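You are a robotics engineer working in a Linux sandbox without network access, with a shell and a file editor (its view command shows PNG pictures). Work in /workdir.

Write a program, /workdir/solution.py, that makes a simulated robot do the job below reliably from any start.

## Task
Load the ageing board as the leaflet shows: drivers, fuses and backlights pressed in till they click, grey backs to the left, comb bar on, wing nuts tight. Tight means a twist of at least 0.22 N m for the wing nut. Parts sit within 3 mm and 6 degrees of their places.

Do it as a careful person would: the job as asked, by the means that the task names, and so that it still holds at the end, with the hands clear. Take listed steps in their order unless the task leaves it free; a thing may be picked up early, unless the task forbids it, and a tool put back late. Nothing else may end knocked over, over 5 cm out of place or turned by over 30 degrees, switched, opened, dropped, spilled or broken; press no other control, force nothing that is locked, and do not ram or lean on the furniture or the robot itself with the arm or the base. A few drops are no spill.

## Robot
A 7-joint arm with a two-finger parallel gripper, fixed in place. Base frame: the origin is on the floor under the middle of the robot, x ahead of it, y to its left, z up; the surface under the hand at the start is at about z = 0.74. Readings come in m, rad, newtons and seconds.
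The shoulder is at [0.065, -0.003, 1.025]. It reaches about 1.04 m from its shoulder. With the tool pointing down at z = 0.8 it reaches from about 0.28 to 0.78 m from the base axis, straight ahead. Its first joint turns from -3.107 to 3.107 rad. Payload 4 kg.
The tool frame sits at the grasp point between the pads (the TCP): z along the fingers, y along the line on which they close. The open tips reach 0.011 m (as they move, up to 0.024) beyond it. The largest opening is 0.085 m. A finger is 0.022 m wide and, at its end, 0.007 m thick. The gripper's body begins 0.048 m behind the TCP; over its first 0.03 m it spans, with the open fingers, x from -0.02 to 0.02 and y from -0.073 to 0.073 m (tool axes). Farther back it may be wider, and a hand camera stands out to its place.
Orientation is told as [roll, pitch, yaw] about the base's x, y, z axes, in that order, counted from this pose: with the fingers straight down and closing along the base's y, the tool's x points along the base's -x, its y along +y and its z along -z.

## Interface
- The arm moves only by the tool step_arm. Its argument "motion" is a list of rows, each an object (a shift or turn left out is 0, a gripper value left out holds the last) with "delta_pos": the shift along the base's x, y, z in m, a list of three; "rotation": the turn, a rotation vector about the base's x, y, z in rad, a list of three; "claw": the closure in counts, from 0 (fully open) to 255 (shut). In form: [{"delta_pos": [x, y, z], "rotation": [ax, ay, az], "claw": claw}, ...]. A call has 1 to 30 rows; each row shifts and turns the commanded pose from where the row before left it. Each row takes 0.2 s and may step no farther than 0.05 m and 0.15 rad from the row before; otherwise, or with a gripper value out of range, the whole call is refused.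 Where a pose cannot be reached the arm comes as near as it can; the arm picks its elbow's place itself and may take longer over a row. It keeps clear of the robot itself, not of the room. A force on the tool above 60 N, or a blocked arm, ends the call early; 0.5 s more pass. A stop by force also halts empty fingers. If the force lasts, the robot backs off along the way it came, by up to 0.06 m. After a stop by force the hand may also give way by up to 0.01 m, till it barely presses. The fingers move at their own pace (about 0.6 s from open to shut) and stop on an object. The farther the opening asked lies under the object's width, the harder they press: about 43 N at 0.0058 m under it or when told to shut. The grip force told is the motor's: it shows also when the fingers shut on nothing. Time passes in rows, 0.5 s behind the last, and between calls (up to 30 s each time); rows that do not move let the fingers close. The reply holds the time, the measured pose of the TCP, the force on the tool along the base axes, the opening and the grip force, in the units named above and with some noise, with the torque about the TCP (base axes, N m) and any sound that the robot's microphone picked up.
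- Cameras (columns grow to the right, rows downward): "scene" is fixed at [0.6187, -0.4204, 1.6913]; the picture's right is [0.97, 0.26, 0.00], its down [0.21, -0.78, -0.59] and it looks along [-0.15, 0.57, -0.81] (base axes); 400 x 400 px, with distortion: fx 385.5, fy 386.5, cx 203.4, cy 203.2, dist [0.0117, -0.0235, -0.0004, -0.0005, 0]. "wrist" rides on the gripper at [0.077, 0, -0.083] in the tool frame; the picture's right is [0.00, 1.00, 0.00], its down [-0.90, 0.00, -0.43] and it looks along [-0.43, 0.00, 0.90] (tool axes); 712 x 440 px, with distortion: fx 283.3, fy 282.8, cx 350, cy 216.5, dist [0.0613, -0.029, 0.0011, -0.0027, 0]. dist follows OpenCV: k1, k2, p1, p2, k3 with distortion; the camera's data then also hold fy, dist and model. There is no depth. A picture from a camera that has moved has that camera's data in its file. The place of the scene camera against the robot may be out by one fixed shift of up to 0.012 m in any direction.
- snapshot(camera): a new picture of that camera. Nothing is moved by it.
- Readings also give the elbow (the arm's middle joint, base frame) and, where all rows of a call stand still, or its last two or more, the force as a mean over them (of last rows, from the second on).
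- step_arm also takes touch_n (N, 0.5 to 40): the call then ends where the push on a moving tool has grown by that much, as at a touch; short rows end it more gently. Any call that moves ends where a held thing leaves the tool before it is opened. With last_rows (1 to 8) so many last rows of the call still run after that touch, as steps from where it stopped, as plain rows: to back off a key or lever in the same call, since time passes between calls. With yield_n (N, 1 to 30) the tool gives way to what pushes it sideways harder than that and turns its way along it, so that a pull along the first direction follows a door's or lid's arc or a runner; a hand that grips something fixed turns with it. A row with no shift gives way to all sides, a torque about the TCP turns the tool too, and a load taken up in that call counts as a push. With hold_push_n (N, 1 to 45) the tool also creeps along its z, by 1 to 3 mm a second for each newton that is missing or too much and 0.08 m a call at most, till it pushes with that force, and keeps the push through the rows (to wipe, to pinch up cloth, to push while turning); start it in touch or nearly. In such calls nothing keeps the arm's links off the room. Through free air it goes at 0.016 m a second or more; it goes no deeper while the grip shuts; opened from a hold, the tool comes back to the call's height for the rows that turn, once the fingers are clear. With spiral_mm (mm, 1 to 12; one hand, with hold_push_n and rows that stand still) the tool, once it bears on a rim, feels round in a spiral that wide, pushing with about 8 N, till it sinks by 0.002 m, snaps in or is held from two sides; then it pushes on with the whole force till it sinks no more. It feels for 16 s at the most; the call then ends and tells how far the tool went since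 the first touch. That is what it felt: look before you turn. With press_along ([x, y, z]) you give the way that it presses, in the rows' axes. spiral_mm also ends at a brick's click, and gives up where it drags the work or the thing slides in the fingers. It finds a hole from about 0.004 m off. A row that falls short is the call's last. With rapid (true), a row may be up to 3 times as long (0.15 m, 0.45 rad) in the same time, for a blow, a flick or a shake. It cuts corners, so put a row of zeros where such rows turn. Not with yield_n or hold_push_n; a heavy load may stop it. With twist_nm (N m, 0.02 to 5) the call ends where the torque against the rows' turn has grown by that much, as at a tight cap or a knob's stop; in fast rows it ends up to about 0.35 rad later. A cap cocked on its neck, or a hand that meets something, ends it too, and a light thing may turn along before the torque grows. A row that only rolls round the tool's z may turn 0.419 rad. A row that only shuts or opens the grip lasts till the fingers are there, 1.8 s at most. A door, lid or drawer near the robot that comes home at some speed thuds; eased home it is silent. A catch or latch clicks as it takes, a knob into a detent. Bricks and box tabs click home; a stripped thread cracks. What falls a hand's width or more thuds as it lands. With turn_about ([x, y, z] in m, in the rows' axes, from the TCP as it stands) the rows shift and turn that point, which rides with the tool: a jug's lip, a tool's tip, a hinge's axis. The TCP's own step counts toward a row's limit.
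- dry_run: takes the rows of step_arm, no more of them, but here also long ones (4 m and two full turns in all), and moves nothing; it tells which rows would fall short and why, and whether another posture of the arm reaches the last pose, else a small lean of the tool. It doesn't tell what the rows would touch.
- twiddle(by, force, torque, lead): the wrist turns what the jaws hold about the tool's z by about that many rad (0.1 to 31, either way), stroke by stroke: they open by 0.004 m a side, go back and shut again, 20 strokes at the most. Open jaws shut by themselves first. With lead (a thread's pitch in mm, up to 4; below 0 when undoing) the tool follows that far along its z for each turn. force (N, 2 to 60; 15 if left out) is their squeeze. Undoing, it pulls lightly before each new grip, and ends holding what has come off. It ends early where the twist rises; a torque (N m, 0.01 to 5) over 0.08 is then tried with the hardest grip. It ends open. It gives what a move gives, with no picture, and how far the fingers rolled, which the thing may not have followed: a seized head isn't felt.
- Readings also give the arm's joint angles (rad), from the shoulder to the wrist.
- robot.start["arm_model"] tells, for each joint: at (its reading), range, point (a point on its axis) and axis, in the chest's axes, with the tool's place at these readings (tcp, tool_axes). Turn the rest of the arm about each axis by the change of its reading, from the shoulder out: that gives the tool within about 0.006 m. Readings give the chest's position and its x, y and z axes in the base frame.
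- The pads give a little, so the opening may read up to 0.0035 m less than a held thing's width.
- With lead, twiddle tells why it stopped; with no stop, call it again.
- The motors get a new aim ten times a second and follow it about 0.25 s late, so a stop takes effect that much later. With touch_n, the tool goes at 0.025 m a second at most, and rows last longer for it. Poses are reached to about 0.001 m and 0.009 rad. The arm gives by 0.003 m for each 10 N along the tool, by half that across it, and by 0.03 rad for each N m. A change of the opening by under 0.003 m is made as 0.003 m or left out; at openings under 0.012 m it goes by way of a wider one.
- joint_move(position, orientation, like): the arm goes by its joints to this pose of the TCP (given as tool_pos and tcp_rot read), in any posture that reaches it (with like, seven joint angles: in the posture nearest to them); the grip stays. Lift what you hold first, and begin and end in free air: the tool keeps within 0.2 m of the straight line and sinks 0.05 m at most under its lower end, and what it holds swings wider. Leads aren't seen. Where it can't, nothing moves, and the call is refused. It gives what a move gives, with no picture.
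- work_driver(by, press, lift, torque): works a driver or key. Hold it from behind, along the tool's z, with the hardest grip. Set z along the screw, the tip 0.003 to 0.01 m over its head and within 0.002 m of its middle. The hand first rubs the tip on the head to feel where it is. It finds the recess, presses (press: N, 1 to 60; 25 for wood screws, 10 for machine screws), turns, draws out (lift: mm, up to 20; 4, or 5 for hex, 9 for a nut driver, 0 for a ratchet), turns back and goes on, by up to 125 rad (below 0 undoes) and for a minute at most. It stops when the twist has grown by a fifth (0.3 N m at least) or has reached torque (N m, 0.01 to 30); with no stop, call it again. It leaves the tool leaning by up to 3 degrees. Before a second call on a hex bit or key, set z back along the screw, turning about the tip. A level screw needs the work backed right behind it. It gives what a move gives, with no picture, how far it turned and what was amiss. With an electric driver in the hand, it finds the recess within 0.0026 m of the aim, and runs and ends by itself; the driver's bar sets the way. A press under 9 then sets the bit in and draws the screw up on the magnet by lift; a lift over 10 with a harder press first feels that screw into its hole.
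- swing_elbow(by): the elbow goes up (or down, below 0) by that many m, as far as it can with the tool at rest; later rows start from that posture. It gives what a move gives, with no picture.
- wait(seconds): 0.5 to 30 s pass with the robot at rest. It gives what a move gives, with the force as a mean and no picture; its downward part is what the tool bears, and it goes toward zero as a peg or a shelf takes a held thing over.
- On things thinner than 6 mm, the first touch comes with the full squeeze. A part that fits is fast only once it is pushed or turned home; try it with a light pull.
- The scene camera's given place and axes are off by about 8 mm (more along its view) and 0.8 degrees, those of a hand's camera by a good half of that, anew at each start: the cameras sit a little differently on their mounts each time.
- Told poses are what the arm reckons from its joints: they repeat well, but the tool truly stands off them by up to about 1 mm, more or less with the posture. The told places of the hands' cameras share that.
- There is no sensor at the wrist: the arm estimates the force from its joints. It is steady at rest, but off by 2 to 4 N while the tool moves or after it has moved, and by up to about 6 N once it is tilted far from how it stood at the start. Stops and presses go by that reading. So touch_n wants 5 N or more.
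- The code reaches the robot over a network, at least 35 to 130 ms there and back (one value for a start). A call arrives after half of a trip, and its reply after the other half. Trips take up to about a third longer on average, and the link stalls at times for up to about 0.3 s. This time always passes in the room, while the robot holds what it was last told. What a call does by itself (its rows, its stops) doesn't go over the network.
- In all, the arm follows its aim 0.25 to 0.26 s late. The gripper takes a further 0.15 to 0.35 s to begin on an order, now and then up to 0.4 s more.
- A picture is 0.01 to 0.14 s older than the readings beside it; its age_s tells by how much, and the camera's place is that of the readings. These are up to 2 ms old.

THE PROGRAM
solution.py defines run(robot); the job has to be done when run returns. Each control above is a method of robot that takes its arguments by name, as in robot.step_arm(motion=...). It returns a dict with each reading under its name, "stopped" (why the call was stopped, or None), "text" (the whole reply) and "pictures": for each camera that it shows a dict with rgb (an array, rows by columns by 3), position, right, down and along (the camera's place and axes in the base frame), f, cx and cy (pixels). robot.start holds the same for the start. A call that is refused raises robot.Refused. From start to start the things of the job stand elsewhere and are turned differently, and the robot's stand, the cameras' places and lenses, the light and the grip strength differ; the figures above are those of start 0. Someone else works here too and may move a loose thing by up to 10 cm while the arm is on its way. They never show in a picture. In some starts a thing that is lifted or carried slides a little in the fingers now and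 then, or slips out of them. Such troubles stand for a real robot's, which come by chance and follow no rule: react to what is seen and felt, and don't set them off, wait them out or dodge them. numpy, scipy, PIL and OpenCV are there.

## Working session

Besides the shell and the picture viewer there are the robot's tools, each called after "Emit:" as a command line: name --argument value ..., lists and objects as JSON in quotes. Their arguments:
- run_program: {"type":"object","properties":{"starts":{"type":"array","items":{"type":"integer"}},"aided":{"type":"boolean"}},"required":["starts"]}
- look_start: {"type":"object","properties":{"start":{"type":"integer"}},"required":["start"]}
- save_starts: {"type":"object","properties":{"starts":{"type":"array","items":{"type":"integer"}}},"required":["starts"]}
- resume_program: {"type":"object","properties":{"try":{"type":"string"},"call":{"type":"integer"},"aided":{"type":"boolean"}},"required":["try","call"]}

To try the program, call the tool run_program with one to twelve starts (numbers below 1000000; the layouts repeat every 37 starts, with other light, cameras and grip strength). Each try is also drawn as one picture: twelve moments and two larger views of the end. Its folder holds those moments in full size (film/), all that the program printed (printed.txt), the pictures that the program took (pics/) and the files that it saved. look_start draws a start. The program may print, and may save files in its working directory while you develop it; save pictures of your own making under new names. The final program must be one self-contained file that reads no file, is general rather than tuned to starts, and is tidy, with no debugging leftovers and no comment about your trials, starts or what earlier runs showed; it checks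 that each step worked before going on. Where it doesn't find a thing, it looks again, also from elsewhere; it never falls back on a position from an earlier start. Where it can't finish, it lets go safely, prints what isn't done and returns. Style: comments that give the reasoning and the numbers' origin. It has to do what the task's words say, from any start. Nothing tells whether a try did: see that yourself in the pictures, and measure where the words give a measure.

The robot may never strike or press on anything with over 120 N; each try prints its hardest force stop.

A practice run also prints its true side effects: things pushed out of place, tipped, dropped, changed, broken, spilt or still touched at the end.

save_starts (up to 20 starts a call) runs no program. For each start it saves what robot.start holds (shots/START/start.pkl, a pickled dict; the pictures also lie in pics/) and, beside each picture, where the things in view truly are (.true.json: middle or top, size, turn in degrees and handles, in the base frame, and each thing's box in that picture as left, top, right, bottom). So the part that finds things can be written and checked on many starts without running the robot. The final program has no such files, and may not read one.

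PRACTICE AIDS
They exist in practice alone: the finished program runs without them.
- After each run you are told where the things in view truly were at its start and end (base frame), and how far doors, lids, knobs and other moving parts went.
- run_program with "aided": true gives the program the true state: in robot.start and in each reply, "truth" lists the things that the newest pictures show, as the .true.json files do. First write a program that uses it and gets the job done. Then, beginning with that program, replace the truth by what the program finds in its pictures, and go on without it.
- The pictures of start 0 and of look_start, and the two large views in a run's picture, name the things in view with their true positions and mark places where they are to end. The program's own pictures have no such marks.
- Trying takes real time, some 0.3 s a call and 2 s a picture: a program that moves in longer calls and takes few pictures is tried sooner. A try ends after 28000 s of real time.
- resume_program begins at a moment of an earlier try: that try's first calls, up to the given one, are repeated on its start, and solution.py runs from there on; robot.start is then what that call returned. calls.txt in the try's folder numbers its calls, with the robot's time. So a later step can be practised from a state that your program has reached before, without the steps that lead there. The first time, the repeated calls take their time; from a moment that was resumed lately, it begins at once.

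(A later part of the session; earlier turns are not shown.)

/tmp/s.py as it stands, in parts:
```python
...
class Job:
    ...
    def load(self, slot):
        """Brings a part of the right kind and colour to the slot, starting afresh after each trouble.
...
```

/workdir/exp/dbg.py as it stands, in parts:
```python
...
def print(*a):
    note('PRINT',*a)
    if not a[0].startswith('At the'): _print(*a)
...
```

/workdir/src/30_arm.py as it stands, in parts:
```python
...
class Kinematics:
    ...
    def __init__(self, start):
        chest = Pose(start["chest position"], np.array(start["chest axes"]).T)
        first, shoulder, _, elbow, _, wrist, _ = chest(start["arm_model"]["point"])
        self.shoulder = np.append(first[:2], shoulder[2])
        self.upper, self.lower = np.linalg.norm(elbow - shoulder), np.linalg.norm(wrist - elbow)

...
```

Emit:
run_program --starts '[370,371,372,373,374,375,376,377,378,379,380,36]'

```text
start 370: the program ran to its end; ended at 1758 s after 893 calls; force stops 0; side effects: none; picture: runs/067_start370/film.png
truly, at the start (base frame, m): blue comb bar middle [0.437, 0.048, 0.747], turned -55.0 degrees; silver spacer tube middle [0.754, 0.097, 0.785], turned -45.0 degrees; silver spacer tube middle [0.811, 0.04, 0.785], turned -45.0 degrees; white plug-in backlight middle [0.282, 0.453, 0.786], turned -45.0 degrees; white plug-in backlight middle [0.291, 0.551, 0.786], turned -45.0 degrees; white plug-in backlight middle [0.277, 0.353, 0.786], turned -45.0 degrees; green plug-in backlight middle [0.185, 0.445, 0.786], turned -45.0 degrees; green plug-in backlight middle [0.383, 0.459, 0.786], turned -45.0 degrees; green plug-in backlight middle [0.236, 0.499, 0.786], turned -45.0 degrees; orange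 plug-in backlight middle [0.337, 0.505, 0.786], turned -45.0 degrees; orange plug-in backlight middle [0.33, 0.406, 0.786], turned -45.0 degrees; orange plug-in backlight middle [0.231, 0.399, 0.786], turned -45.0 degrees; green driver block middle [0.571, 0.034, 0.747], turned -110.0 degrees; orange driver block middle [0.818, -0.12, 0.747], turned 20.0 degrees; white driver block middle [0.709, 0.126, 0.75], turned -110.0 degrees; purple fuse middle [0.668, 0.032, 0.757], turned -45.0 degrees
truly, at the end (base frame, m): blue comb bar middle [0.536, 0.252, 0.851], turned -45.0 degrees; silver spacer tube middle [0.437, 0.352, 0.803], turned -45.0 degrees; silver spacer tube middle [0.635, 0.155, 0.803], turned -45.0 degrees; white plug-in backlight middle [0.481, 0.308, 0.806], turned -45.0 degrees; white plug-in backlight middle [0.499, 0.29, 0.807], turned -45.0 degrees; white plug-in backlight middle [0.462, 0.326, 0.807], turned -45.0 degrees; green plug-in backlight middle [0.536, 0.253, 0.806], turned -45.0 degrees; green plug-in backlight middle [0.518, 0.272, 0.806], turned -45.0 degrees; green plug-in backlight middle [0.555, 0.235, 0.806], turned -45.0 degrees; orange plug-in backlight middle [0.609, 0.179, 0.806], turned -45.0 degrees; orange plug-in backlight middle [0.573, 0.216, 0.807], turned -45.0 degrees; orange plug-in backlight middle [0.591, 0.198, 0.806], turned -45.0 degrees; green driver block middle [0.484, 0.226, 0.779], turned -45.0 degrees; orange driver block middle [0.54, 0.17, 0.779], turned -45.0 degrees; white driver block middle [0.429, 0.281, 0.779], turned -45.0 degrees; purple fuse middle [0.454, 0.255, 0.775], turned -45.0 degrees
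At the right wing nut: the wing nut is not where it was.
The board is loaded.

start 371: the program ran to its end; ended at 1787 s after 887 calls; force stops 0; side effects: none; picture: runs/067_start371/film.png
truly, at the start (base frame, m): blue comb bar middle [0.385, 0.121, 0.747], turned -48.0 degrees; silver spacer tube middle [0.684, 0.168, 0.785], turned -45.0 degrees; silver spacer tube middle [0.74, 0.111, 0.785], turned -45.0 degrees; white plug-in backlight middle [0.211, 0.524, 0.786], turned -45.0 degrees; white plug-in backlight middle [0.22, 0.621, 0.786], turned -45.0 degrees; white plug-in backlight middle [0.206, 0.423, 0.786], turned -45.0 degrees; green plug-in backlight middle [0.114, 0.515, 0.786], turned -45.0 degrees; green plug-in backlight middle [0.312, 0.529, 0.786], turned -45.0 degrees; green plug-in backlight middle [0.165, 0.57, 0.786], turned -45.0 degrees; orange plug-in backlight middle [0.266, 0.575, 0.786], turned -45.0 degrees; orange plug-in backlight middle [0.259, 0.476, 0.786], turned -45.0 degrees; orange plug-in backlight middle [0.16, 0.469, 0.786], turned -45.0 degrees; green driver block middle [0.644, 0.266, 0.747], turned -66.0 degrees; orange driver block middle [0.409, 0.184, 0.747], turned -173.0 degrees; white driver block middle [0.494, 0.113, 0.747], turned -144.0 degrees; purple fuse middle [0.597, 0.102, 0.757], turned -45.0 degrees
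truly, at the end (base frame, m): blue comb bar middle [0.465, 0.323, 0.851], turned -45.0 degrees; silver spacer tube middle [0.367, 0.423, 0.803], turned -45.0 degrees; silver spacer tube middle [0.564, 0.225, 0.803], turned -75.0 degrees; white plug-in backlight middle [0.41, 0.379, 0.806], turned -45.0 degrees; white plug-in backlight middle [0.428, 0.36, 0.806], turned -45.0 degrees; white plug-in backlight middle [0.392, 0.397, 0.807], turned -45.0 degrees; green plug-in backlight middle [0.465, 0.324, 0.806], turned -45.0 degrees; green plug-in backlight middle [0.447, 0.342, 0.806], turned -45.0 degrees; green plug-in backlight middle [0.484, 0.306, 0.806], turned -45.0 degrees; orange plug-in backlight middle [0.539, 0.25, 0.806], turned -45.0 degrees; orange plug-in backlight middle [0.502, 0.287, 0.806], turned -45.0 degrees; orange plug-in backlight middle [0.521, 0.269, 0.807], turned -45.0 degrees; green driver block middle [0.414, 0.296, 0.779], turned -45.0 degrees; orange driver block middle [0.469, 0.241, 0.779], turned -45.0 degrees; white driver block middle [0.359, 0.351, 0.779], turned 135.0 degrees; purple fuse middle [0.384, 0.326, 0.775], turned 135.0 degrees
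At the white driver: the driver is not where it was.
The board is loaded.

start 372: the program ran to its end; ended at 1442 s after 736 calls; force stops 0; side effects: none; picture: runs/067_start372/film.png
truly, at the start (base frame, m): blue comb bar middle [0.328, -0.122, 0.747], turned 92.0 degrees; silver spacer tube middle [0.552, -0.315, 0.785], turned -90.0 degrees; silver spacer tube middle [0.552, -0.395, 0.785], turned -90.0 degrees; white plug-in backlight middle [0.47, 0.271, 0.786], turned -90.0 degrees; white plug-in backlight middle [0.545, 0.334, 0.786], turned -90.0 degrees; white plug-in backlight middle [0.395, 0.204, 0.786], turned -90.0 degrees; green plug-in backlight middle [0.395, 0.334, 0.786], turned -90.0 degrees; green plug-in backlight middle [0.545, 0.204, 0.786], turned -90.0 degrees; green plug-in backlight middle [0.47, 0.336, 0.786], turned -90.0 degrees; orange plug-in backlight middle [0.545, 0.269, 0.786], turned -90.0 degrees; orange plug-in backlight middle [0.47, 0.204, 0.786], turned -90.0 degrees; orange plug-in backlight middle [0.395, 0.269, 0.786], turned -90.0 degrees; green driver block middle [0.726, -0.416, 0.747], turned -96.0 degrees; orange driver block middle [0.317, -0.384, 0.747], turned 127.0 degrees; white driver block middle [0.406, -0.193, 0.747], turned -127.0 degrees; purple fuse middle [0.445, -0.3, 0.757], turned -90.0 degrees
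truly, at the end (base frame, m): blue comb bar middle [0.508, -0.05, 0.851], turned 90.0 degrees; silver spacer tube middle [0.508, 0.09, 0.803], turned -90.0 degrees; silver spacer tube middle [0.508, -0.189, 0.803], turned -120.0 degrees; white plug-in backlight middle [0.508, 0.028, 0.806], turned -90.0 degrees; white plug-in backlight middle [0.508, 0.002, 0.807], turned -90.0 degrees; white plug-in backlight middle [0.508, 0.054, 0.807], turned -90.0 degrees; green plug-in backlight middle [0.508, -0.05, 0.806], turned -90.0 degrees; green plug-in backlight middle [0.508, -0.024, 0.806], turned -90.0 degrees; green plug-in backlight middle [0.507, -0.076, 0.806], turned -90.0 degrees; orange plug-in backlight middle [0.508, -0.154, 0.806], turned -90.0 degrees; orange plug-in backlight middle [0.508, -0.102, 0.806], turned -90.0 degrees; orange plug-in backlight middle [0.508, -0.128, 0.806], turned -90.0 degrees; green driver block middle [0.452, -0.033, 0.779], turned -90.0 degrees; orange driver block middle [0.452, -0.111, 0.779], turned -90.0 degrees; white driver block middle [0.452, 0.045, 0.779], turned -90.0 degrees; purple fuse middle [0.452, 0.009, 0.775], turned 90.0 degrees
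The board is loaded.

start 373: the program ran to its end; ended at 1720 s after 855 calls; force stops 0; side effects: none; picture: runs/067_start373/film.png
truly, at the start (base frame, m): blue comb bar middle [0.364, 0.146, 0.747], turned -49.0 degrees; silver spacer tube middle [0.754, 0.097, 0.785], turned -45.0 degrees; silver spacer tube middle [0.811, 0.04, 0.785], turned -45.0 degrees; white plug-in backlight middle [0.282, 0.453, 0.786], turned -45.0 degrees; white plug-in backlight middle [0.291, 0.551, 0.786], turned -45.0 degrees; white plug-in backlight middle [0.277, 0.353, 0.786], turned -45.0 degrees; green plug-in backlight middle [0.185, 0.445, 0.786], turned -45.0 degrees; green plug-in backlight middle [0.383, 0.459, 0.786], turned -45.0 degrees; green plug-in backlight middle [0.236, 0.499, 0.786], turned -45.0 degrees; orange plug-in backlight middle [0.337, 0.505, 0.786], turned -45.0 degrees; orange plug-in backlight middle [0.33, 0.406, 0.786], turned -45.0 degrees; orange plug-in backlight middle [0.231, 0.399, 0.786], turned -45.0 degrees; green driver block middle [0.77, -0.082, 0.75], turned 106.0 degrees; orange driver block middle [0.646, -0.135, 0.747], turned 59.0 degrees; white driver block middle [0.713, 0.206, 0.747], turned -147.0 degrees; purple fuse middle [0.668, 0.032, 0.757], turned -45.0 degrees
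truly, at the end (base frame, m): blue comb bar middle [0.536, 0.253, 0.851], turned -45.0 degrees; silver spacer tube middle [0.635, 0.154, 0.803], turned -45.0 degrees; white plug-in backlight middle [0.481, 0.308, 0.806], turned -45.0 degrees; white plug-in backlight middle [0.499, 0.29, 0.807], turned -45.0 degrees; white plug-in backlight middle [0.462, 0.326, 0.806], turned -45.0 degrees; green plug-in backlight middle [0.536, 0.253, 0.807], turned -45.0 degrees; green plug-in backlight middle [0.518, 0.272, 0.807], turned -45.0 degrees; green plug-in backlight middle [0.555, 0.235, 0.807], turned -45.0 degrees; orange plug-in backlight middle [0.609, 0.179, 0.806], turned -45.0 degrees; orange plug-in backlight middle [0.572, 0.216, 0.807], turned -45.0 degrees; orange plug-in backlight middle [0.591, 0.198, 0.806], turned -45.0 degrees; green driver block middle [0.484, 0.226, 0.779], turned -45.0 degrees; orange driver block middle [0.54, 0.17, 0.779], turned -45.0 degrees; white driver block middle [0.429, 0.281, 0.779], turned 135.0 degrees; purple fuse middle [0.454, 0.255, 0.775], turned -45.0 degrees; purple fuse middle [0.51, 0.2, 0.775], turned -45.0 degrees
The board is loaded.

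start 374: the program ran to its end; ended at 1529 s after 786 calls; force stops 0; side effects: none; picture: runs/067_start374/film.png
truly, at the start (base frame, m): blue comb bar middle [0.362, 0.11, 0.747], turned 136.0 degrees; silver spacer tube middle [0.684, 0.168, 0.785], turned -45.0 degrees; silver spacer tube middle [0.74, 0.111, 0.785], turned -45.0 degrees; white plug-in backlight middle [0.211, 0.524, 0.786], turned -45.0 degrees; white plug-in backlight middle [0.22, 0.621, 0.786], turned -45.0 degrees; white plug-in backlight middle [0.206, 0.423, 0.786], turned -45.0 degrees; green plug-in backlight middle [0.114, 0.515, 0.786], turned -45.0 degrees; green plug-in backlight middle [0.312, 0.529, 0.786], turned -45.0 degrees; green plug-in backlight middle [0.165, 0.57, 0.786], turned -45.0 degrees; orange plug-in backlight middle [0.266, 0.575, 0.786], turned -45.0 degrees; orange plug-in backlight middle [0.259, 0.476, 0.786], turned -45.0 degrees; orange plug-in backlight middle [0.16, 0.469, 0.786], turned -45.0 degrees; green driver block middle [0.79, -0.014, 0.747], turned 101.0 degrees; orange driver block middle [0.833, 0.164, 0.747], turned 159.0 degrees; white driver block middle [0.569, 0.015, 0.75], turned -106.0 degrees; purple fuse middle [0.597, 0.102, 0.757], turned -45.0 degrees
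truly, at the end (base frame, m): blue comb bar middle [0.465, 0.324, 0.851], turned 135.0 degrees; silver spacer tube middle [0.366, 0.423, 0.803], turned -45.0 degrees; silver spacer tube middle [0.564, 0.225, 0.803], turned -75.0 degrees; white plug-in backlight middle [0.41, 0.379, 0.807], turned -45.0 degrees; white plug-in backlight middle [0.428, 0.36, 0.806], turned -45.0 degrees; white plug-in backlight middle [0.391, 0.397, 0.807], turned -45.0 degrees; green plug-in backlight middle [0.465, 0.324, 0.806], turned -45.0 degrees; green plug-in backlight middle [0.447, 0.342, 0.806], turned -45.0 degrees; green plug-in backlight middle [0.483, 0.305, 0.806], turned -45.0 degrees; orange plug-in backlight middle [0.538, 0.25, 0.806], turned -45.0 degrees; orange plug-in backlight middle [0.502, 0.287, 0.806], turned -45.0 degrees; orange plug-in backlight middle [0.52, 0.268, 0.806], turned -45.0 degrees; green driver block middle [0.414, 0.296, 0.779], turned -45.0 degrees; orange driver block middle [0.469, 0.241, 0.779], turned -45.0 degrees; purple fuse middle [0.384, 0.326, 0.775], turned 135.0 degrees; purple fuse middle [0.439, 0.271, 0.775], turned -45.0 degrees
The board is loaded.

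start 375: the program ran to its end; ended at 1859 s after 953 calls; force stops 0; side effects: none; picture: runs/067_start375/film.png
truly, at the start (base frame, m): blue comb bar middle [0.336, 0.186, 0.747], turned -51.0 degrees; silver spacer tube middle [0.719, 0.132, 0.785], turned -45.0 degrees; silver spacer tube middle [0.776, 0.076, 0.785], turned -45.0 degrees; white plug-in backlight middle [0.247, 0.489, 0.786], turned -45.0 degrees; white plug-in backlight middle [0.255, 0.586, 0.786], turned -45.0 degrees; white plug-in backlight middle [0.241, 0.388, 0.786], turned -45.0 degrees; green plug-in backlight middle [0.149, 0.48, 0.786], turned -45.0 degrees; green plug-in backlight middle [0.347, 0.494, 0.786], turned -45.0 degrees; green plug-in backlight middle [0.201, 0.535, 0.786], turned -45.0 degrees; orange plug-in backlight middle [0.301, 0.54, 0.786], turned -45.0 degrees; orange plug-in backlight middle [0.294, 0.441, 0.786], turned -45.0 degrees; orange plug-in backlight middle [0.195, 0.434, 0.786], turned -45.0 degrees; green driver block middle [0.335, 0.291, 0.747], turned 34.0 degrees; orange driver block middle [0.809, 0.176, 0.747], turned 167.0 degrees; white driver block middle [0.804, -0.032, 0.747], turned -36.0 degrees; wing nut middle [0.511, 0.083, 0.748], turned 1.0 degrees
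truly, at the end (base frame, m): blue comb bar middle [0.501, 0.288, 0.851], turned -45.0 degrees; silver spacer tube middle [0.401, 0.388, 0.803], turned -45.0 degrees; silver spacer tube middle [0.6, 0.19, 0.803], turned -75.0 degrees; white plug-in backlight middle [0.445, 0.343, 0.807], turned -45.0 degrees; white plug-in backlight middle [0.463, 0.324, 0.806], turned -45.0 degrees; white plug-in backlight middle [0.427, 0.362, 0.807], turned -45.0 degrees; green plug-in backlight middle [0.5, 0.288, 0.806], turned -45.0 degrees; green plug-in backlight middle [0.482, 0.307, 0.806], turned -45.0 degrees; green plug-in backlight middle [0.519, 0.27, 0.806], turned -45.0 degrees; orange plug-in backlight middle [0.574, 0.215, 0.806], turned -45.0 degrees; orange plug-in backlight middle [0.537, 0.251, 0.806], turned -45.0 degrees; orange plug-in backlight middle [0.556, 0.233, 0.806], turned -45.0 degrees; green driver block middle [0.449, 0.261, 0.779], turned -45.0 degrees; orange driver block middle [0.504, 0.206, 0.779], turned -45.0 degrees; white driver block middle [0.394, 0.316, 0.779], turned 135.0 degrees; purple fuse middle [0.419, 0.291, 0.775], turned -45.0 degrees
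The board is loaded.

start 376: the program ran to its end; ended at 1601 s after 792 calls; force stops 0; side effects: none; picture: runs/067_start376/film.png
truly, at the start (base frame, m): blue comb bar middle [0.344, -0.072, 0.747], turned -74.0 degrees; silver spacer tube middle [0.552, -0.365, 0.785], turned -90.0 degrees; silver spacer tube middle [0.552, -0.445, 0.785], turned -90.0 degrees; white plug-in backlight middle [0.47, 0.221, 0.786], turned -90.0 degrees; white plug-in backlight middle [0.545, 0.284, 0.786], turned -90.0 degrees; white plug-in backlight middle [0.395, 0.154, 0.786], turned -90.0 degrees; green plug-in backlight middle [0.395, 0.284, 0.786], turned -90.0 degrees; green plug-in backlight middle [0.545, 0.154, 0.786], turned -90.0 degrees; green plug-in backlight middle [0.47, 0.286, 0.786], turned -90.0 degrees; orange plug-in backlight middle [0.545, 0.219, 0.786], turned -90.0 degrees; orange plug-in backlight middle [0.47, 0.154, 0.786], turned -90.0 degrees; orange plug-in backlight middle [0.395, 0.219, 0.786], turned -90.0 degrees; green driver block middle [0.506, -0.323, 0.751], turned -161.0 degrees; orange driver block middle [0.609, -0.235, 0.747], turned -172.0 degrees; white driver block middle [0.287, -0.398, 0.747], turned 8.0 degrees; purple fuse middle [0.445, -0.35, 0.757], turned -90.0 degrees
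truly, at the end (base frame, m): blue comb bar middle [0.508, -0.101, 0.851], turned -90.0 degrees; silver spacer tube middle [0.509, -0.24, 0.803], turned -120.0 degrees; green plug-in backlight middle [0.508, -0.1, 0.807], turned -90.0 degrees; green plug-in backlight middle [0.507, -0.074, 0.806], turned -90.0 degrees; green plug-in backlight middle [0.508, -0.126, 0.806], turned -90.0 degrees; orange plug-in backlight middle [0.507, -0.204, 0.807], turned -90.0 degrees; orange plug-in backlight middle [0.507, -0.152, 0.806], turned -90.0 degrees; orange plug-in backlight middle [0.508, -0.178, 0.806], turned -90.0 degrees; green driver block middle [0.452, -0.083, 0.779], turned -90.0 degrees; orange driver block middle [0.452, -0.161, 0.779], turned -89.0 degrees; purple fuse middle [0.452, -0.041, 0.775], turned -90.0 degrees; purple fuse middle [0.452, -0.119, 0.775], turned -90.0 degrees; purple fuse middle [0.452, -0.197, 0.776], turned -90.0 degrees; wing nut middle [0.508, -0.24, 0.868], turned 89.0 degrees; ageing leaflet middle [0.768, -0.009, 0.873], turned -98.0 degrees
At the right wing nut: the wing nut is not in the fingers as it should be.
The board is loaded.

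start 377: the program ran to its end; ended at 1691 s after 816 calls; force stops 0; side effects: none; picture: runs/067_start377/film.png
truly, at the start (base frame, m): blue comb bar middle [0.422, 0.124, 0.747], turned 140.0 degrees; silver spacer tube middle [0.79, 0.062, 0.785], turned -45.0 degrees; silver spacer tube middle [0.846, 0.005, 0.785], turned -45.0 degrees; white plug-in backlight middle [0.317, 0.418, 0.786], turned -45.0 degrees; white plug-in backlight middle [0.326, 0.515, 0.786], turned -45.0 degrees; white plug-in backlight middle [0.312, 0.317, 0.786], turned -45.0 degrees; green plug-in backlight middle [0.22, 0.409, 0.786], turned -45.0 degrees; green plug-in backlight middle [0.418, 0.423, 0.786], turned -45.0 degrees; green plug-in backlight middle [0.271, 0.464, 0.786], turned -45.0 degrees; orange plug-in backlight middle [0.372, 0.469, 0.786], turned -45.0 degrees; orange plug-in backlight middle [0.365, 0.37, 0.786], turned -45.0 degrees; orange plug-in backlight middle [0.266, 0.363, 0.786], turned -45.0 degrees; green driver block middle [0.682, -0.154, 0.747], turned 26.0 degrees; orange driver block middle [0.556, -0.022, 0.747], turned -18.0 degrees; white driver block middle [0.568, 0.057, 0.747], turned -40.0 degrees; purple fuse middle [0.703, -0.004, 0.757], turned -45.0 degrees
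truly, at the end (base frame, m): blue comb bar middle [0.572, 0.217, 0.851], turned -45.0 degrees; silver spacer tube middle [0.472, 0.316, 0.803], turned -45.0 degrees; silver spacer tube middle [0.67, 0.119, 0.803], turned -44.0 degrees; white plug-in backlight middle [0.516, 0.273, 0.806], turned -45.0 degrees; white plug-in backlight middle [0.535, 0.254, 0.807], turned -45.0 degrees; white plug-in backlight middle [0.497, 0.291, 0.806], turned -45.0 degrees; green plug-in backlight middle [0.571, 0.218, 0.806], turned -45.0 degrees; green plug-in backlight middle [0.553, 0.236, 0.807], turned -45.0 degrees; green plug-in backlight middle [0.589, 0.199, 0.806], turned -45.0 degrees; orange plug-in backlight middle [0.645, 0.144, 0.806], turned -45.0 degrees; orange plug-in backlight middle [0.608, 0.181, 0.806], turned -45.0 degrees; orange plug-in backlight middle [0.626, 0.162, 0.807], turned -45.0 degrees; green driver block middle [0.52, 0.19, 0.779], turned -45.0 degrees; orange driver block middle [0.575, 0.135, 0.779], turned -45.0 degrees; white driver block middle [0.465, 0.245, 0.779], turned 135.0 degrees; purple fuse middle [0.49, 0.22, 0.775], turned -45.0 degrees
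At the green driver: a move was stopped: stopped in row 4: the held thing left the tool; the commanded pose is now the measured one.
The board is loaded.

start 378: the program ran to its end; ended at 1728 s after 870 calls; force stops 0; side effects: none; picture: runs/067_start378/film.png
truly, at the start (base frame, m): blue comb bar middle [0.359, 0.2, 0.747], turned -45.0 degrees; silver spacer tube middle [0.719, 0.203, 0.785], turned -45.0 degrees; silver spacer tube middle [0.776, 0.146, 0.785], turned -45.0 degrees; white plug-in backlight middle [0.247, 0.559, 0.786], turned -45.0 degrees; white plug-in backlight middle [0.255, 0.657, 0.786], turned -45.0 degrees; white plug-in backlight middle [0.241, 0.459, 0.786], turned -45.0 degrees; green plug-in backlight middle [0.149, 0.551, 0.786], turned -45.0 degrees; green plug-in backlight middle [0.347, 0.565, 0.786], turned -45.0 degrees; green plug-in backlight middle [0.201, 0.605, 0.786], turned -45.0 degrees; orange plug-in backlight middle [0.301, 0.611, 0.786], turned -45.0 degrees; orange plug-in backlight middle [0.294, 0.512, 0.786], turned -45.0 degrees; orange plug-in backlight middle [0.195, 0.505, 0.786], turned -45.0 degrees; green driver block middle [0.773, 0.276, 0.747], turned -67.0 degrees; orange driver block middle [0.586, 0.138, 0.751], turned 166.0 degrees; white driver block middle [0.438, 0.187, 0.747], turned -149.0 degrees; purple fuse middle [0.633, 0.138, 0.757], turned -45.0 degrees
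truly, at the end (base frame, m): blue comb bar middle [0.501, 0.36, 0.851], turned -45.0 degrees; silver spacer tube middle [0.402, 0.458, 0.803], turned -46.0 degrees; silver spacer tube middle [0.6, 0.261, 0.803], turned -75.0 degrees; white plug-in backlight middle [0.446, 0.415, 0.806], turned -45.0 degrees; white plug-in backlight middle [0.464, 0.396, 0.806], turned -45.0 degrees; white plug-in backlight middle [0.427, 0.433, 0.806], turned -45.0 degrees; green plug-in backlight middle [0.501, 0.359, 0.806], turned -45.0 degrees; green plug-in backlight middle [0.482, 0.377, 0.807], turned -45.0 degrees; green plug-in backlight middle [0.519, 0.341, 0.807], turned -45.0 degrees; orange plug-in backlight middle [0.574, 0.285, 0.806], turned -45.0 degrees; orange plug-in backlight middle [0.537, 0.322, 0.806], turned -45.0 degrees; orange plug-in backlight middle [0.555, 0.304, 0.806], turned -45.0 degrees; green driver block middle [0.449, 0.332, 0.779], turned -45.0 degrees; orange driver block middle [0.504, 0.276, 0.779], turned -45.0 degrees; white driver block middle [0.394, 0.387, 0.779], turned 135.0 degrees; purple fuse middle [0.419, 0.361, 0.775], turned 135.0 degrees
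The board is loaded.

start 379: the program ran to its end; ended at 1675 s after 838 calls; force stops 0; side effects: none; picture: runs/067_start379/film.png
truly, at the start (base frame, m): blue comb bar middle [0.445, 0.093, 0.747], turned 134.0 degrees; silver spacer tube middle [0.79, 0.062, 0.785], turned -45.0 degrees; silver spacer tube middle [0.846, 0.005, 0.785], turned -45.0 degrees; white plug-in backlight middle [0.317, 0.418, 0.786], turned -45.0 degrees; white plug-in backlight middle [0.326, 0.515, 0.786], turned -45.0 degrees; white plug-in backlight middle [0.312, 0.317, 0.786], turned -45.0 degrees; green plug-in backlight middle [0.22, 0.409, 0.786], turned -45.0 degrees; green plug-in backlight middle [0.418, 0.423, 0.786], turned -45.0 degrees; green plug-in backlight middle [0.271, 0.464, 0.786], turned -45.0 degrees; orange plug-in backlight middle [0.372, 0.469, 0.786], turned -45.0 degrees; orange plug-in backlight middle [0.365, 0.37, 0.786], turned -45.0 degrees; orange plug-in backlight middle [0.266, 0.363, 0.786], turned -45.0 degrees; green driver block middle [0.884, -0.164, 0.747], turned -17.0 degrees; orange driver block middle [0.616, 0.004, 0.747], turned -34.0 degrees; white driver block middle [0.75, 0.228, 0.747], turned 96.0 degrees; purple fuse middle [0.742, -0.043, 0.757], turned -45.0 degrees
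truly, at the end (base frame, m): blue comb bar middle [0.572, 0.218, 0.851], turned 135.0 degrees; silver spacer tube middle [0.472, 0.317, 0.803], turned -46.0 degrees; silver spacer tube middle [0.67, 0.119, 0.803], turned -45.0 degrees; white plug-in backlight middle [0.516, 0.272, 0.806], turned -45.0 degrees; white plug-in backlight middle [0.534, 0.254, 0.806], turned -45.0 degrees; white plug-in backlight middle [0.498, 0.291, 0.806], turned -45.0 degrees; green plug-in backlight middle [0.571, 0.217, 0.806], turned -45.0 degrees; green plug-in backlight middle [0.553, 0.236, 0.806], turned -45.0 degrees; green plug-in backlight middle [0.59, 0.199, 0.806], turned -45.0 degrees; orange plug-in backlight middle [0.645, 0.144, 0.806], turned -45.0 degrees; orange plug-in backlight middle [0.608, 0.181, 0.806], turned -45.0 degrees; orange plug-in backlight middle [0.627, 0.163, 0.806], turned -45.0 degrees; green driver block middle [0.52, 0.19, 0.779], turned -45.0 degrees; orange driver block middle [0.575, 0.135, 0.779], turned -45.0 degrees; white driver block middle [0.465, 0.245, 0.779], turned -45.0 degrees; purple fuse middle [0.49, 0.22, 0.775], turned -45.0 degrees
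The board is loaded.

start 380: the program ran to its end; ended at 2163 s after 1024 calls; force stops 0; side effects: none; picture: runs/067_start380/film.png
truly, at the start (base frame, m): blue comb bar middle [0.432, 0.06, 0.747], turned -44.0 degrees; silver spacer tube middle [0.719, 0.132, 0.785], turned -45.0 degrees; silver spacer tube middle [0.776, 0.076, 0.785], turned -45.0 degrees; white plug-in backlight middle [0.247, 0.489, 0.786], turned -45.0 degrees; white plug-in backlight middle [0.255, 0.586, 0.786], turned -45.0 degrees; white plug-in backlight middle [0.241, 0.388, 0.786], turned -45.0 degrees; green plug-in backlight middle [0.149, 0.48, 0.786], turned -45.0 degrees; green plug-in backlight middle [0.347, 0.494, 0.786], turned -45.0 degrees; green plug-in backlight middle [0.201, 0.535, 0.786], turned -45.0 degrees; orange plug-in backlight middle [0.301, 0.54, 0.786], turned -45.0 degrees; orange plug-in backlight middle [0.294, 0.441, 0.786], turned -45.0 degrees; orange plug-in backlight middle [0.195, 0.434, 0.786], turned -45.0 degrees; green driver block middle [0.775, -0.002, 0.75], turned 115.0 degrees; orange driver block middle [0.57, 0.324, 0.747], turned -82.0 degrees; white driver block middle [0.731, 0.061, 0.751], turned 21.0 degrees; purple fuse middle [0.633, 0.067, 0.757], turned -45.0 degrees
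truly, at the end (base frame, m): blue comb bar middle [0.501, 0.289, 0.851], turned -45.0 degrees; silver spacer tube middle [0.402, 0.387, 0.803], turned -45.0 degrees; silver spacer tube middle [0.599, 0.19, 0.803], turned -75.0 degrees; white plug-in backlight middle [0.446, 0.344, 0.806], turned -45.0 degrees; white plug-in backlight middle [0.464, 0.325, 0.806], turned -45.0 degrees; white plug-in backlight middle [0.427, 0.362, 0.806], turned -45.0 degrees; green plug-in backlight middle [0.5, 0.288, 0.807], turned -45.0 degrees; green plug-in backlight middle [0.482, 0.307, 0.806], turned -45.0 degrees; green plug-in backlight middle [0.519, 0.27, 0.806], turned -45.0 degrees; orange plug-in backlight middle [0.574, 0.215, 0.806], turned -45.0 degrees; orange plug-in backlight middle [0.538, 0.252, 0.807], turned -45.0 degrees; orange plug-in backlight middle [0.555, 0.233, 0.806], turned -45.0 degrees; green driver block middle [0.449, 0.261, 0.779], turned -45.0 degrees; orange driver block middle [0.504, 0.206, 0.779], turned -45.0 degrees; white driver block middle [0.394, 0.316, 0.779], turned 135.0 degrees; purple fuse middle [0.419, 0.291, 0.775], turned -45.0 degrees
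At the fuse of the green zone: a move was stopped: stopped in row 4: the held thing left the tool; the commanded pose is now the measured one.
At the white backlight 3: a move was stopped: stopped in row 3: the held thing left the tool; the commanded pose is now the measured one.
At the left wing nut: a move was stopped: stopped in row 7: the held thing left the tool; the commanded pose is now the measured one.
At the left wing nut: a move was stopped: stopped in row 6: the held thing left the tool; the commanded pose is now the measured one.
The board is loaded.

start 36: the program ran to its end; ended at 1901 s after 937 calls; force stops 0; side effects: none; picture: runs/067_start36/film.png
truly, at the start (base frame, m): blue comb bar middle [0.32, -0.18, 0.747], turned -78.0 degrees; silver spacer tube middle [0.552, -0.465, 0.785], turned -90.0 degrees; silver spacer tube middle [0.552, -0.545, 0.785], turned -90.0 degrees; white plug-in backlight middle [0.47, 0.121, 0.786], turned -90.0 degrees; white plug-in backlight middle [0.545, 0.184, 0.786], turned -90.0 degrees; white plug-in backlight middle [0.395, 0.054, 0.786], turned -90.0 degrees; green plug-in backlight middle [0.395, 0.184, 0.786], turned -90.0 degrees; green plug-in backlight middle [0.545, 0.054, 0.786], turned -90.0 degrees; green plug-in backlight middle [0.47, 0.186, 0.786], turned -90.0 degrees; orange plug-in backlight middle [0.545, 0.119, 0.786], turned -90.0 degrees; orange plug-in backlight middle [0.47, 0.054, 0.786], turned -90.0 degrees; orange plug-in backlight middle [0.395, 0.119, 0.786], turned -90.0 degrees; green driver block middle [0.588, -0.565, 0.751], turned 71.0 degrees; orange driver block middle [0.313, -0.521, 0.747], turned -162.0 degrees; white driver block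 middle [0.494, -0.387, 0.748], turned -125.0 degrees; purple fuse middle [0.445, -0.45, 0.757], turned -90.0 degrees
truly, at the end (base frame, m): blue comb bar middle [0.508, -0.2, 0.851], turned -90.0 degrees; silver spacer tube middle [0.508, -0.06, 0.803], turned -90.0 degrees; silver spacer tube middle [0.508, -0.34, 0.803], turned -44.0 degrees; white plug-in backlight middle [0.508, -0.122, 0.806], turned -90.0 degrees; white plug-in backlight middle [0.507, -0.148, 0.806], turned -90.0 degrees; white plug-in backlight middle [0.508, -0.096, 0.806], turned -90.0 degrees; green plug-in backlight middle [0.508, -0.2, 0.806], turned -90.0 degrees; green plug-in backlight middle [0.507, -0.174, 0.806], turned -90.0 degrees; green plug-in backlight middle [0.508, -0.226, 0.807], turned -90.0 degrees; orange plug-in backlight middle [0.507, -0.304, 0.806], turned -90.0 degrees; orange plug-in backlight middle [0.507, -0.252, 0.806], turned -90.0 degrees; orange plug-in backlight middle [0.508, -0.278, 0.807], turned -90.0 degrees; green driver block middle [0.452, -0.183, 0.779], turned -91.0 degrees; orange driver block middle [0.452, -0.261, 0.779], turned -90.0 degrees; white driver block middle [0.452, -0.105, 0.779], turned -90.0 degrees; purple fuse middle [0.452, -0.141, 0.775], turned -90.0 degrees
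At the orange driver: the driver is not where it was.
At the comb bar: the comb bar is not all the way down.
At the right wing nut: the wing nut is not in the fingers as it should be.
The board is loaded.
```

View /workdir/runs/067_start36/film.png

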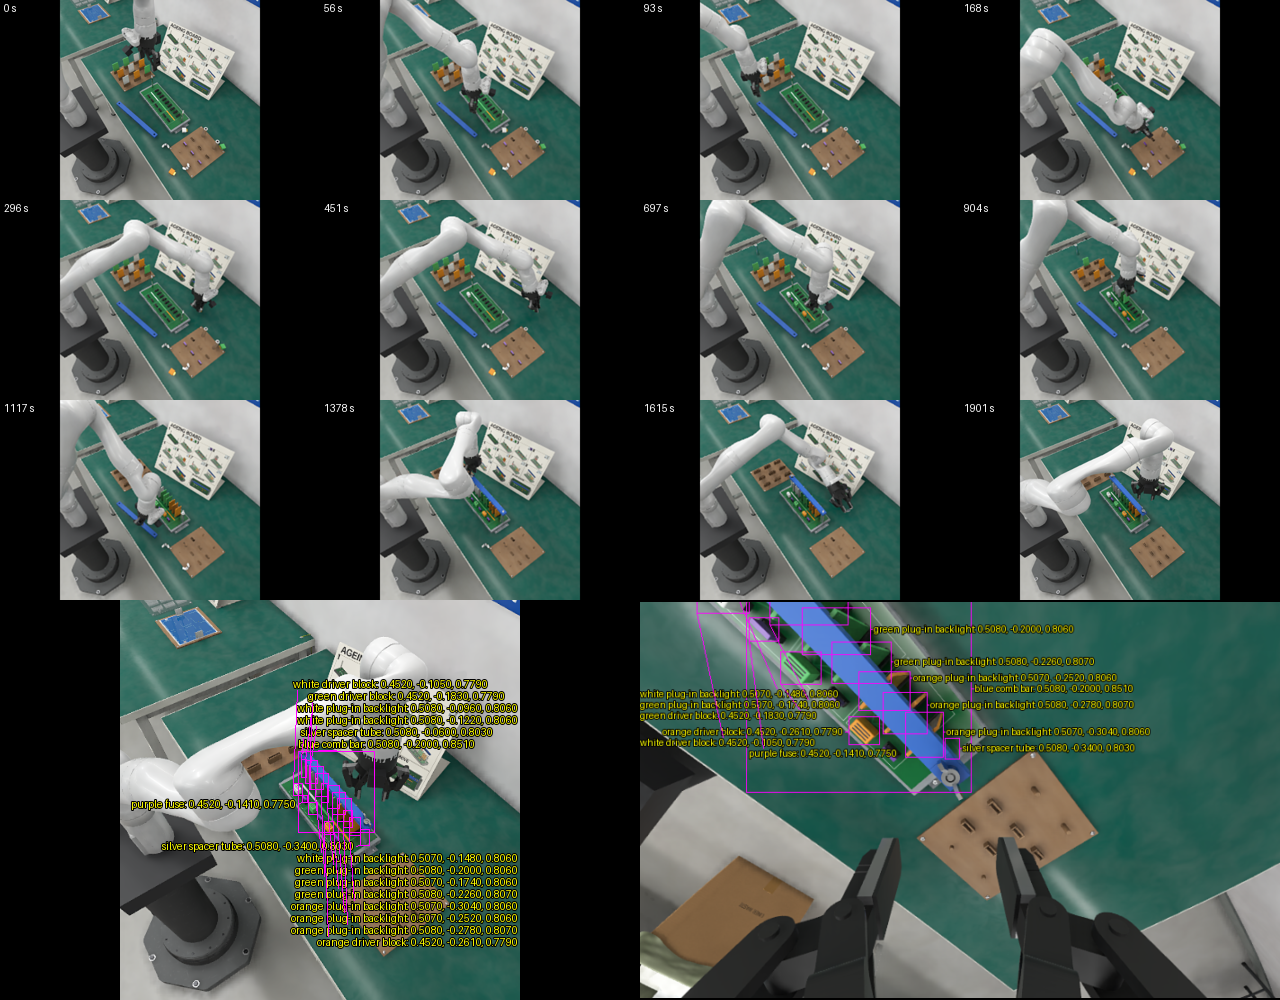

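```bash
cd /workdir; ls runs/067_start36 runs/067_start36/film; ls runs/067_start36/pics | tail -6; cat runs/067_start36/printed.txt; tail -22 runs/067_start36/calls.txt | cut -c1-250
```

```text
runs/067_start36:
calls.txt
film
film.png
pics
printed.txt
solution.py

runs/067_start36/film:
00_0s.png
01_56s.png
02_93s.png
03_168s.png
04_296s.png
05_451s.png
06_697s.png
07_904s.png
08_1117s.png
09_1378s.png
10_1615s.png
11_1901s.png
903_wrist.json
903_wrist.png
905_wrist.json
905_wrist.png
913_wrist.json
913_wrist.png
At the orange driver: the driver is not where it was.
At the comb bar: the comb bar is not all the way down.
At the right wing nut: the wing nut is not in the fingers as it should be.
The board is loaded.
916 1862.3 s step_arm
917 1865.9 s step_arm
918 1867.3 s step_arm
919 1868.9 s step_arm
920 1875.2 s step_arm
921 1877.4 s step_arm
922 1881.0 s step_arm
923 1882.4 s step_arm
924 1884.0 s step_arm
925 1885.3 s step_arm
926 1886.5 s step_arm
927 1887.7 s step_arm
928 1888.9 s step_arm
929 1890.1 s step_arm
930 1891.2 s step_arm
931 1892.4 s step_arm
932 1893.6 s step_arm
933 1894.8 s step_arm
934 1895.9 s step_arm
935 1897.3 s step_arm
936 1899.1 s step_arm
937 1900.7 s step_arm
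```

```bash
cd /workdir && python - <<'E'
import glob,cv2,numpy as np,json
S=[370,371,372,373,374,375,376,377,378,379,380,36]
bar={370:(.536,.252),371:(.465,.323),372:(.508,-.05),373:(.536,.253),374:(.465,.324),375:(.501,.288),376:(.508,-.101),377:(.572,.217),378:(.501,.36),379:(.572,.218),380:(.501,.289),36:(.508,-.2)}
A=[];B=[]
for s in S:
    f=sorted(glob.glob(f'runs/067_start{s}/film/*.png'))[-1]; im=cv2.imread(f)
    d=json.load(open(f'runs/067_start{s}/pics/000_scene.json')); v=np.array([*bar[s],0.81])-d['position']
    u=int(d['cx']+d['f']*(v@d['right'])/(v@d['along'])); w=int(d['cy']+d['f']*(v@d['down'])/(v@d['along']))
    c=cv2.copyMakeBorder(im,80,80,80,80,0)[w:w+160,u:u+160]; c=cv2.resize(c,None,fx=3,fy=3,interpolation=cv2.INTER_CUBIC); cv2.putText(c,str(s),(5,25),0,0.8,(0,0,255),2); A.append(c)
    f=sorted(glob.glob(f'runs/067_start{s}/pics/*_wrist.png'),key=lambda f:int(f.split('/')[-1].split('_')[0]))[-1]
    c=cv2.resize(cv2.imread(f),None,fx=.8,fy=.8,interpolation=cv2.INTER_AREA); cv2.putText(c,str(s),(5,25),0,0.8,(0,0,255),2); B.append(c)
print(im.shape)
cv2.imwrite('v/end_scene.png',np.vstack([np.hstack(A[i:i+4]) for i in (0,4,8)]))
cv2.imwrite('v/end_wrist.png',np.vstack([np.hstack(B[i:i+3]) for i in (0,3,6,9)]))
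E
```

```text
(400, 640, 3)
```

View /workdir/v/end_scene.png

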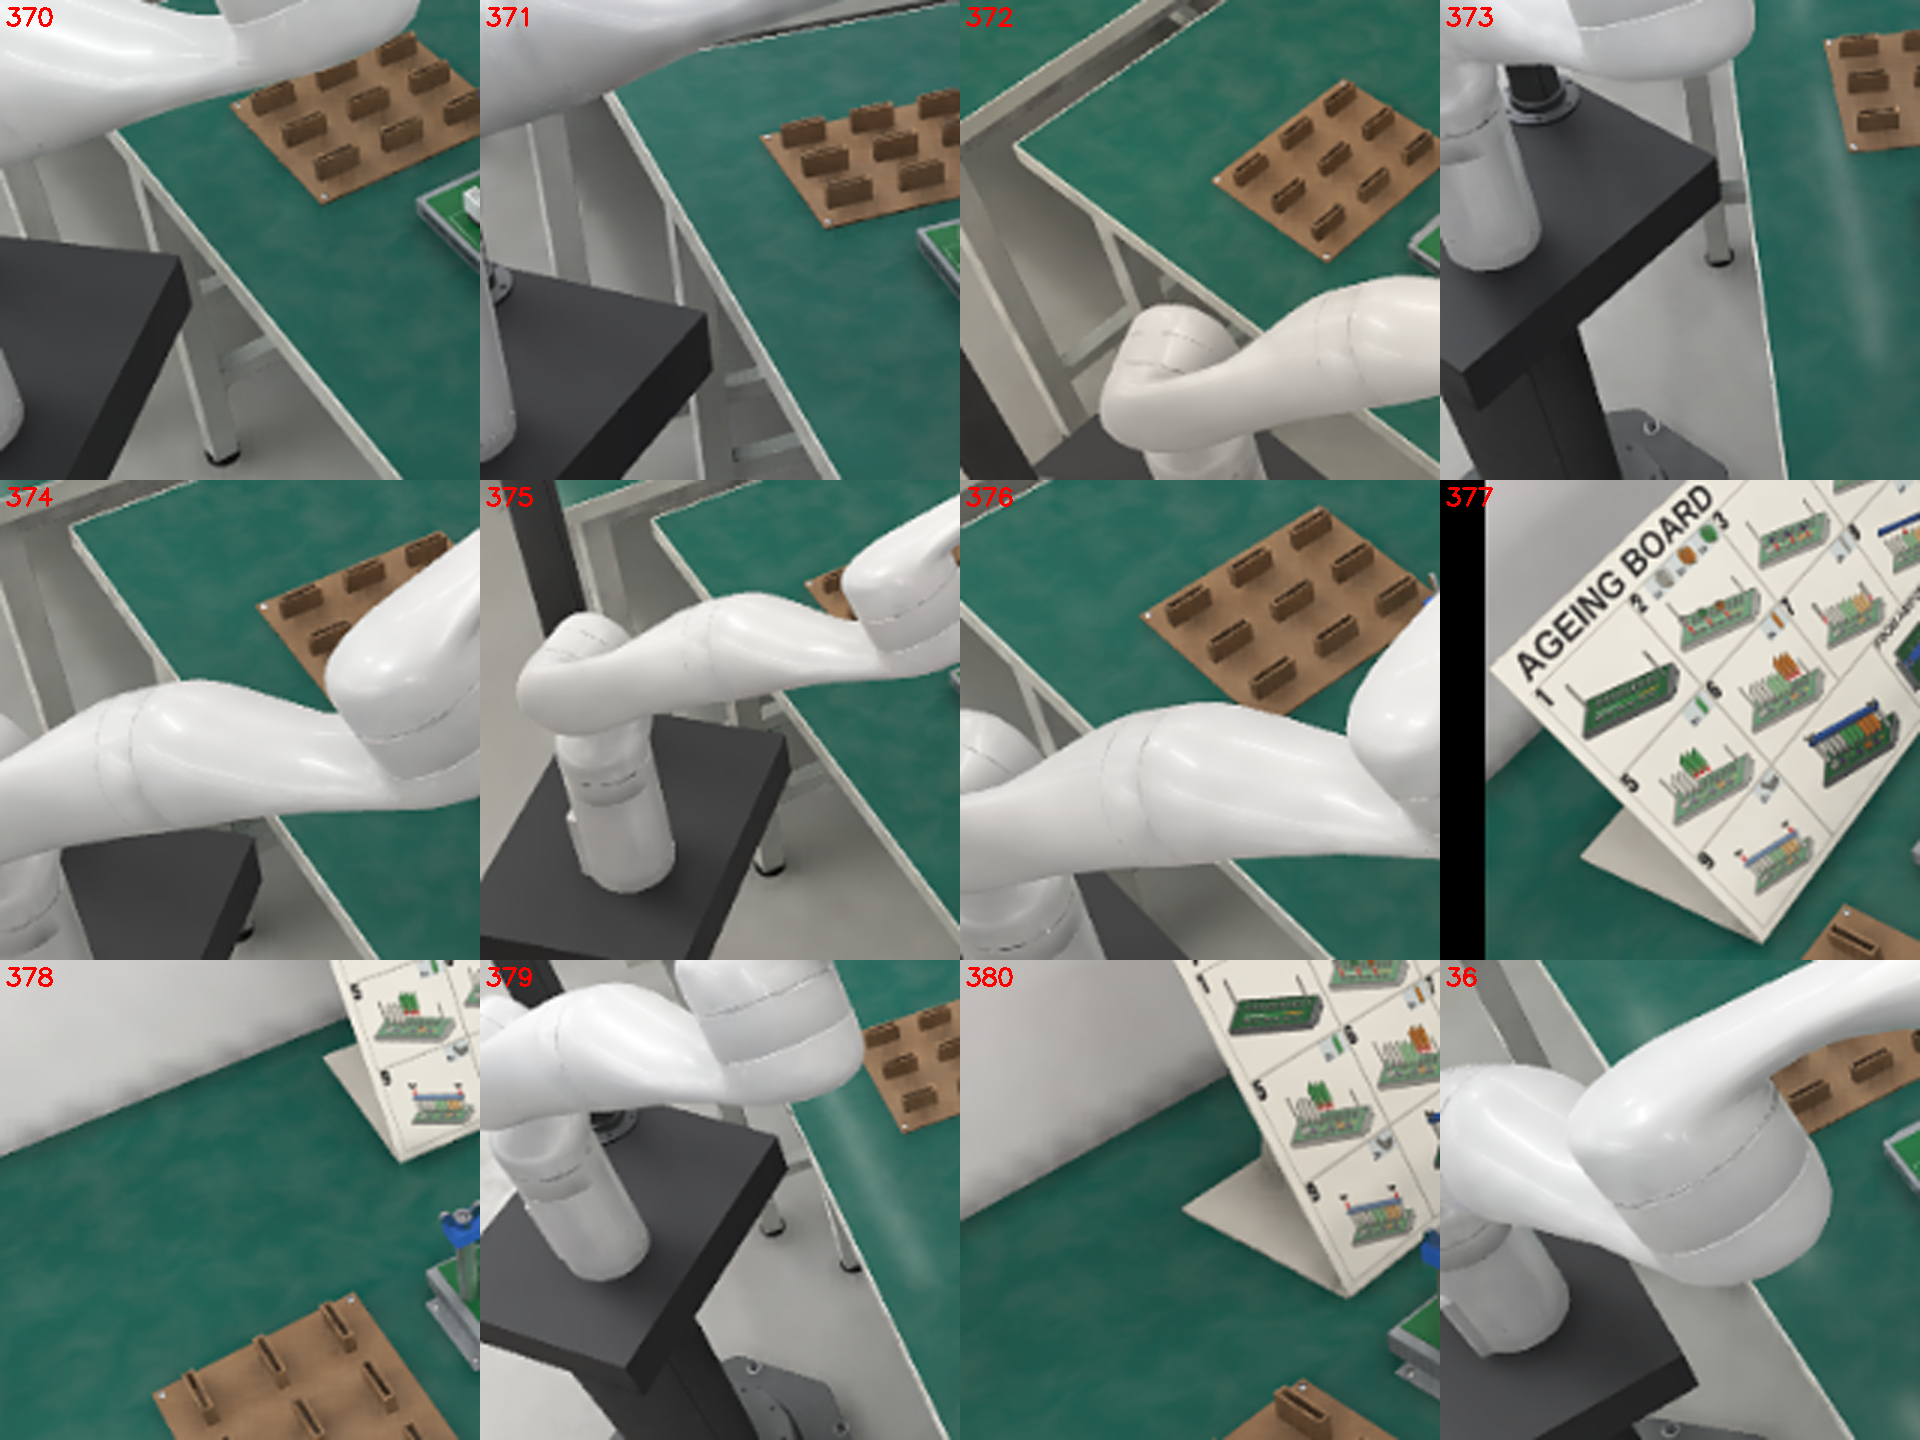

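```bash
cd /workdir && python - <<'E'
import glob,cv2,numpy as np,json
S=[370,371,372,373,374,375,376,377,378,379,380,36]
bar={370:(.536,.252),371:(.465,.323),372:(.508,-.05),373:(.536,.253),374:(.465,.324),375:(.501,.288),376:(.508,-.101),377:(.572,.217),378:(.501,.36),379:(.572,.218),380:(.501,.289),36:(.508,-.2)}
A=[]
for s in S:
    f=sorted(glob.glob(f'runs/067_start{s}/film/*.png'))[-1]; im=cv2.imread(f)[:,120:520]
    d=json.load(open(f'runs/067_start{s}/pics/000_scene.json')); v=np.array([*bar[s],0.81])-d['position']
    u=int(d['cx']+d['f']*(v@d['right'])/(v@d['along'])); w=int(d['cy']+d['f']*(v@d['down'])/(v@d['along'])); r=int(0.2*d['f']/(v@d['along']))
    c=cv2.copyMakeBorder(im,r,r,r,r,0)[w:w+2*r,u:u+2*r]; c=cv2.resize(c,(450,450),interpolation=cv2.INTER_CUBIC); cv2.putText(c,str(s),(5,25),0,0.8,(0,0,255),2); A.append(c)
cv2.imwrite('v/end_scene.png',np.vstack([np.hstack(A[i:i+4]) for i in (0,4,8)]))
E
```

```text
(no output)
```

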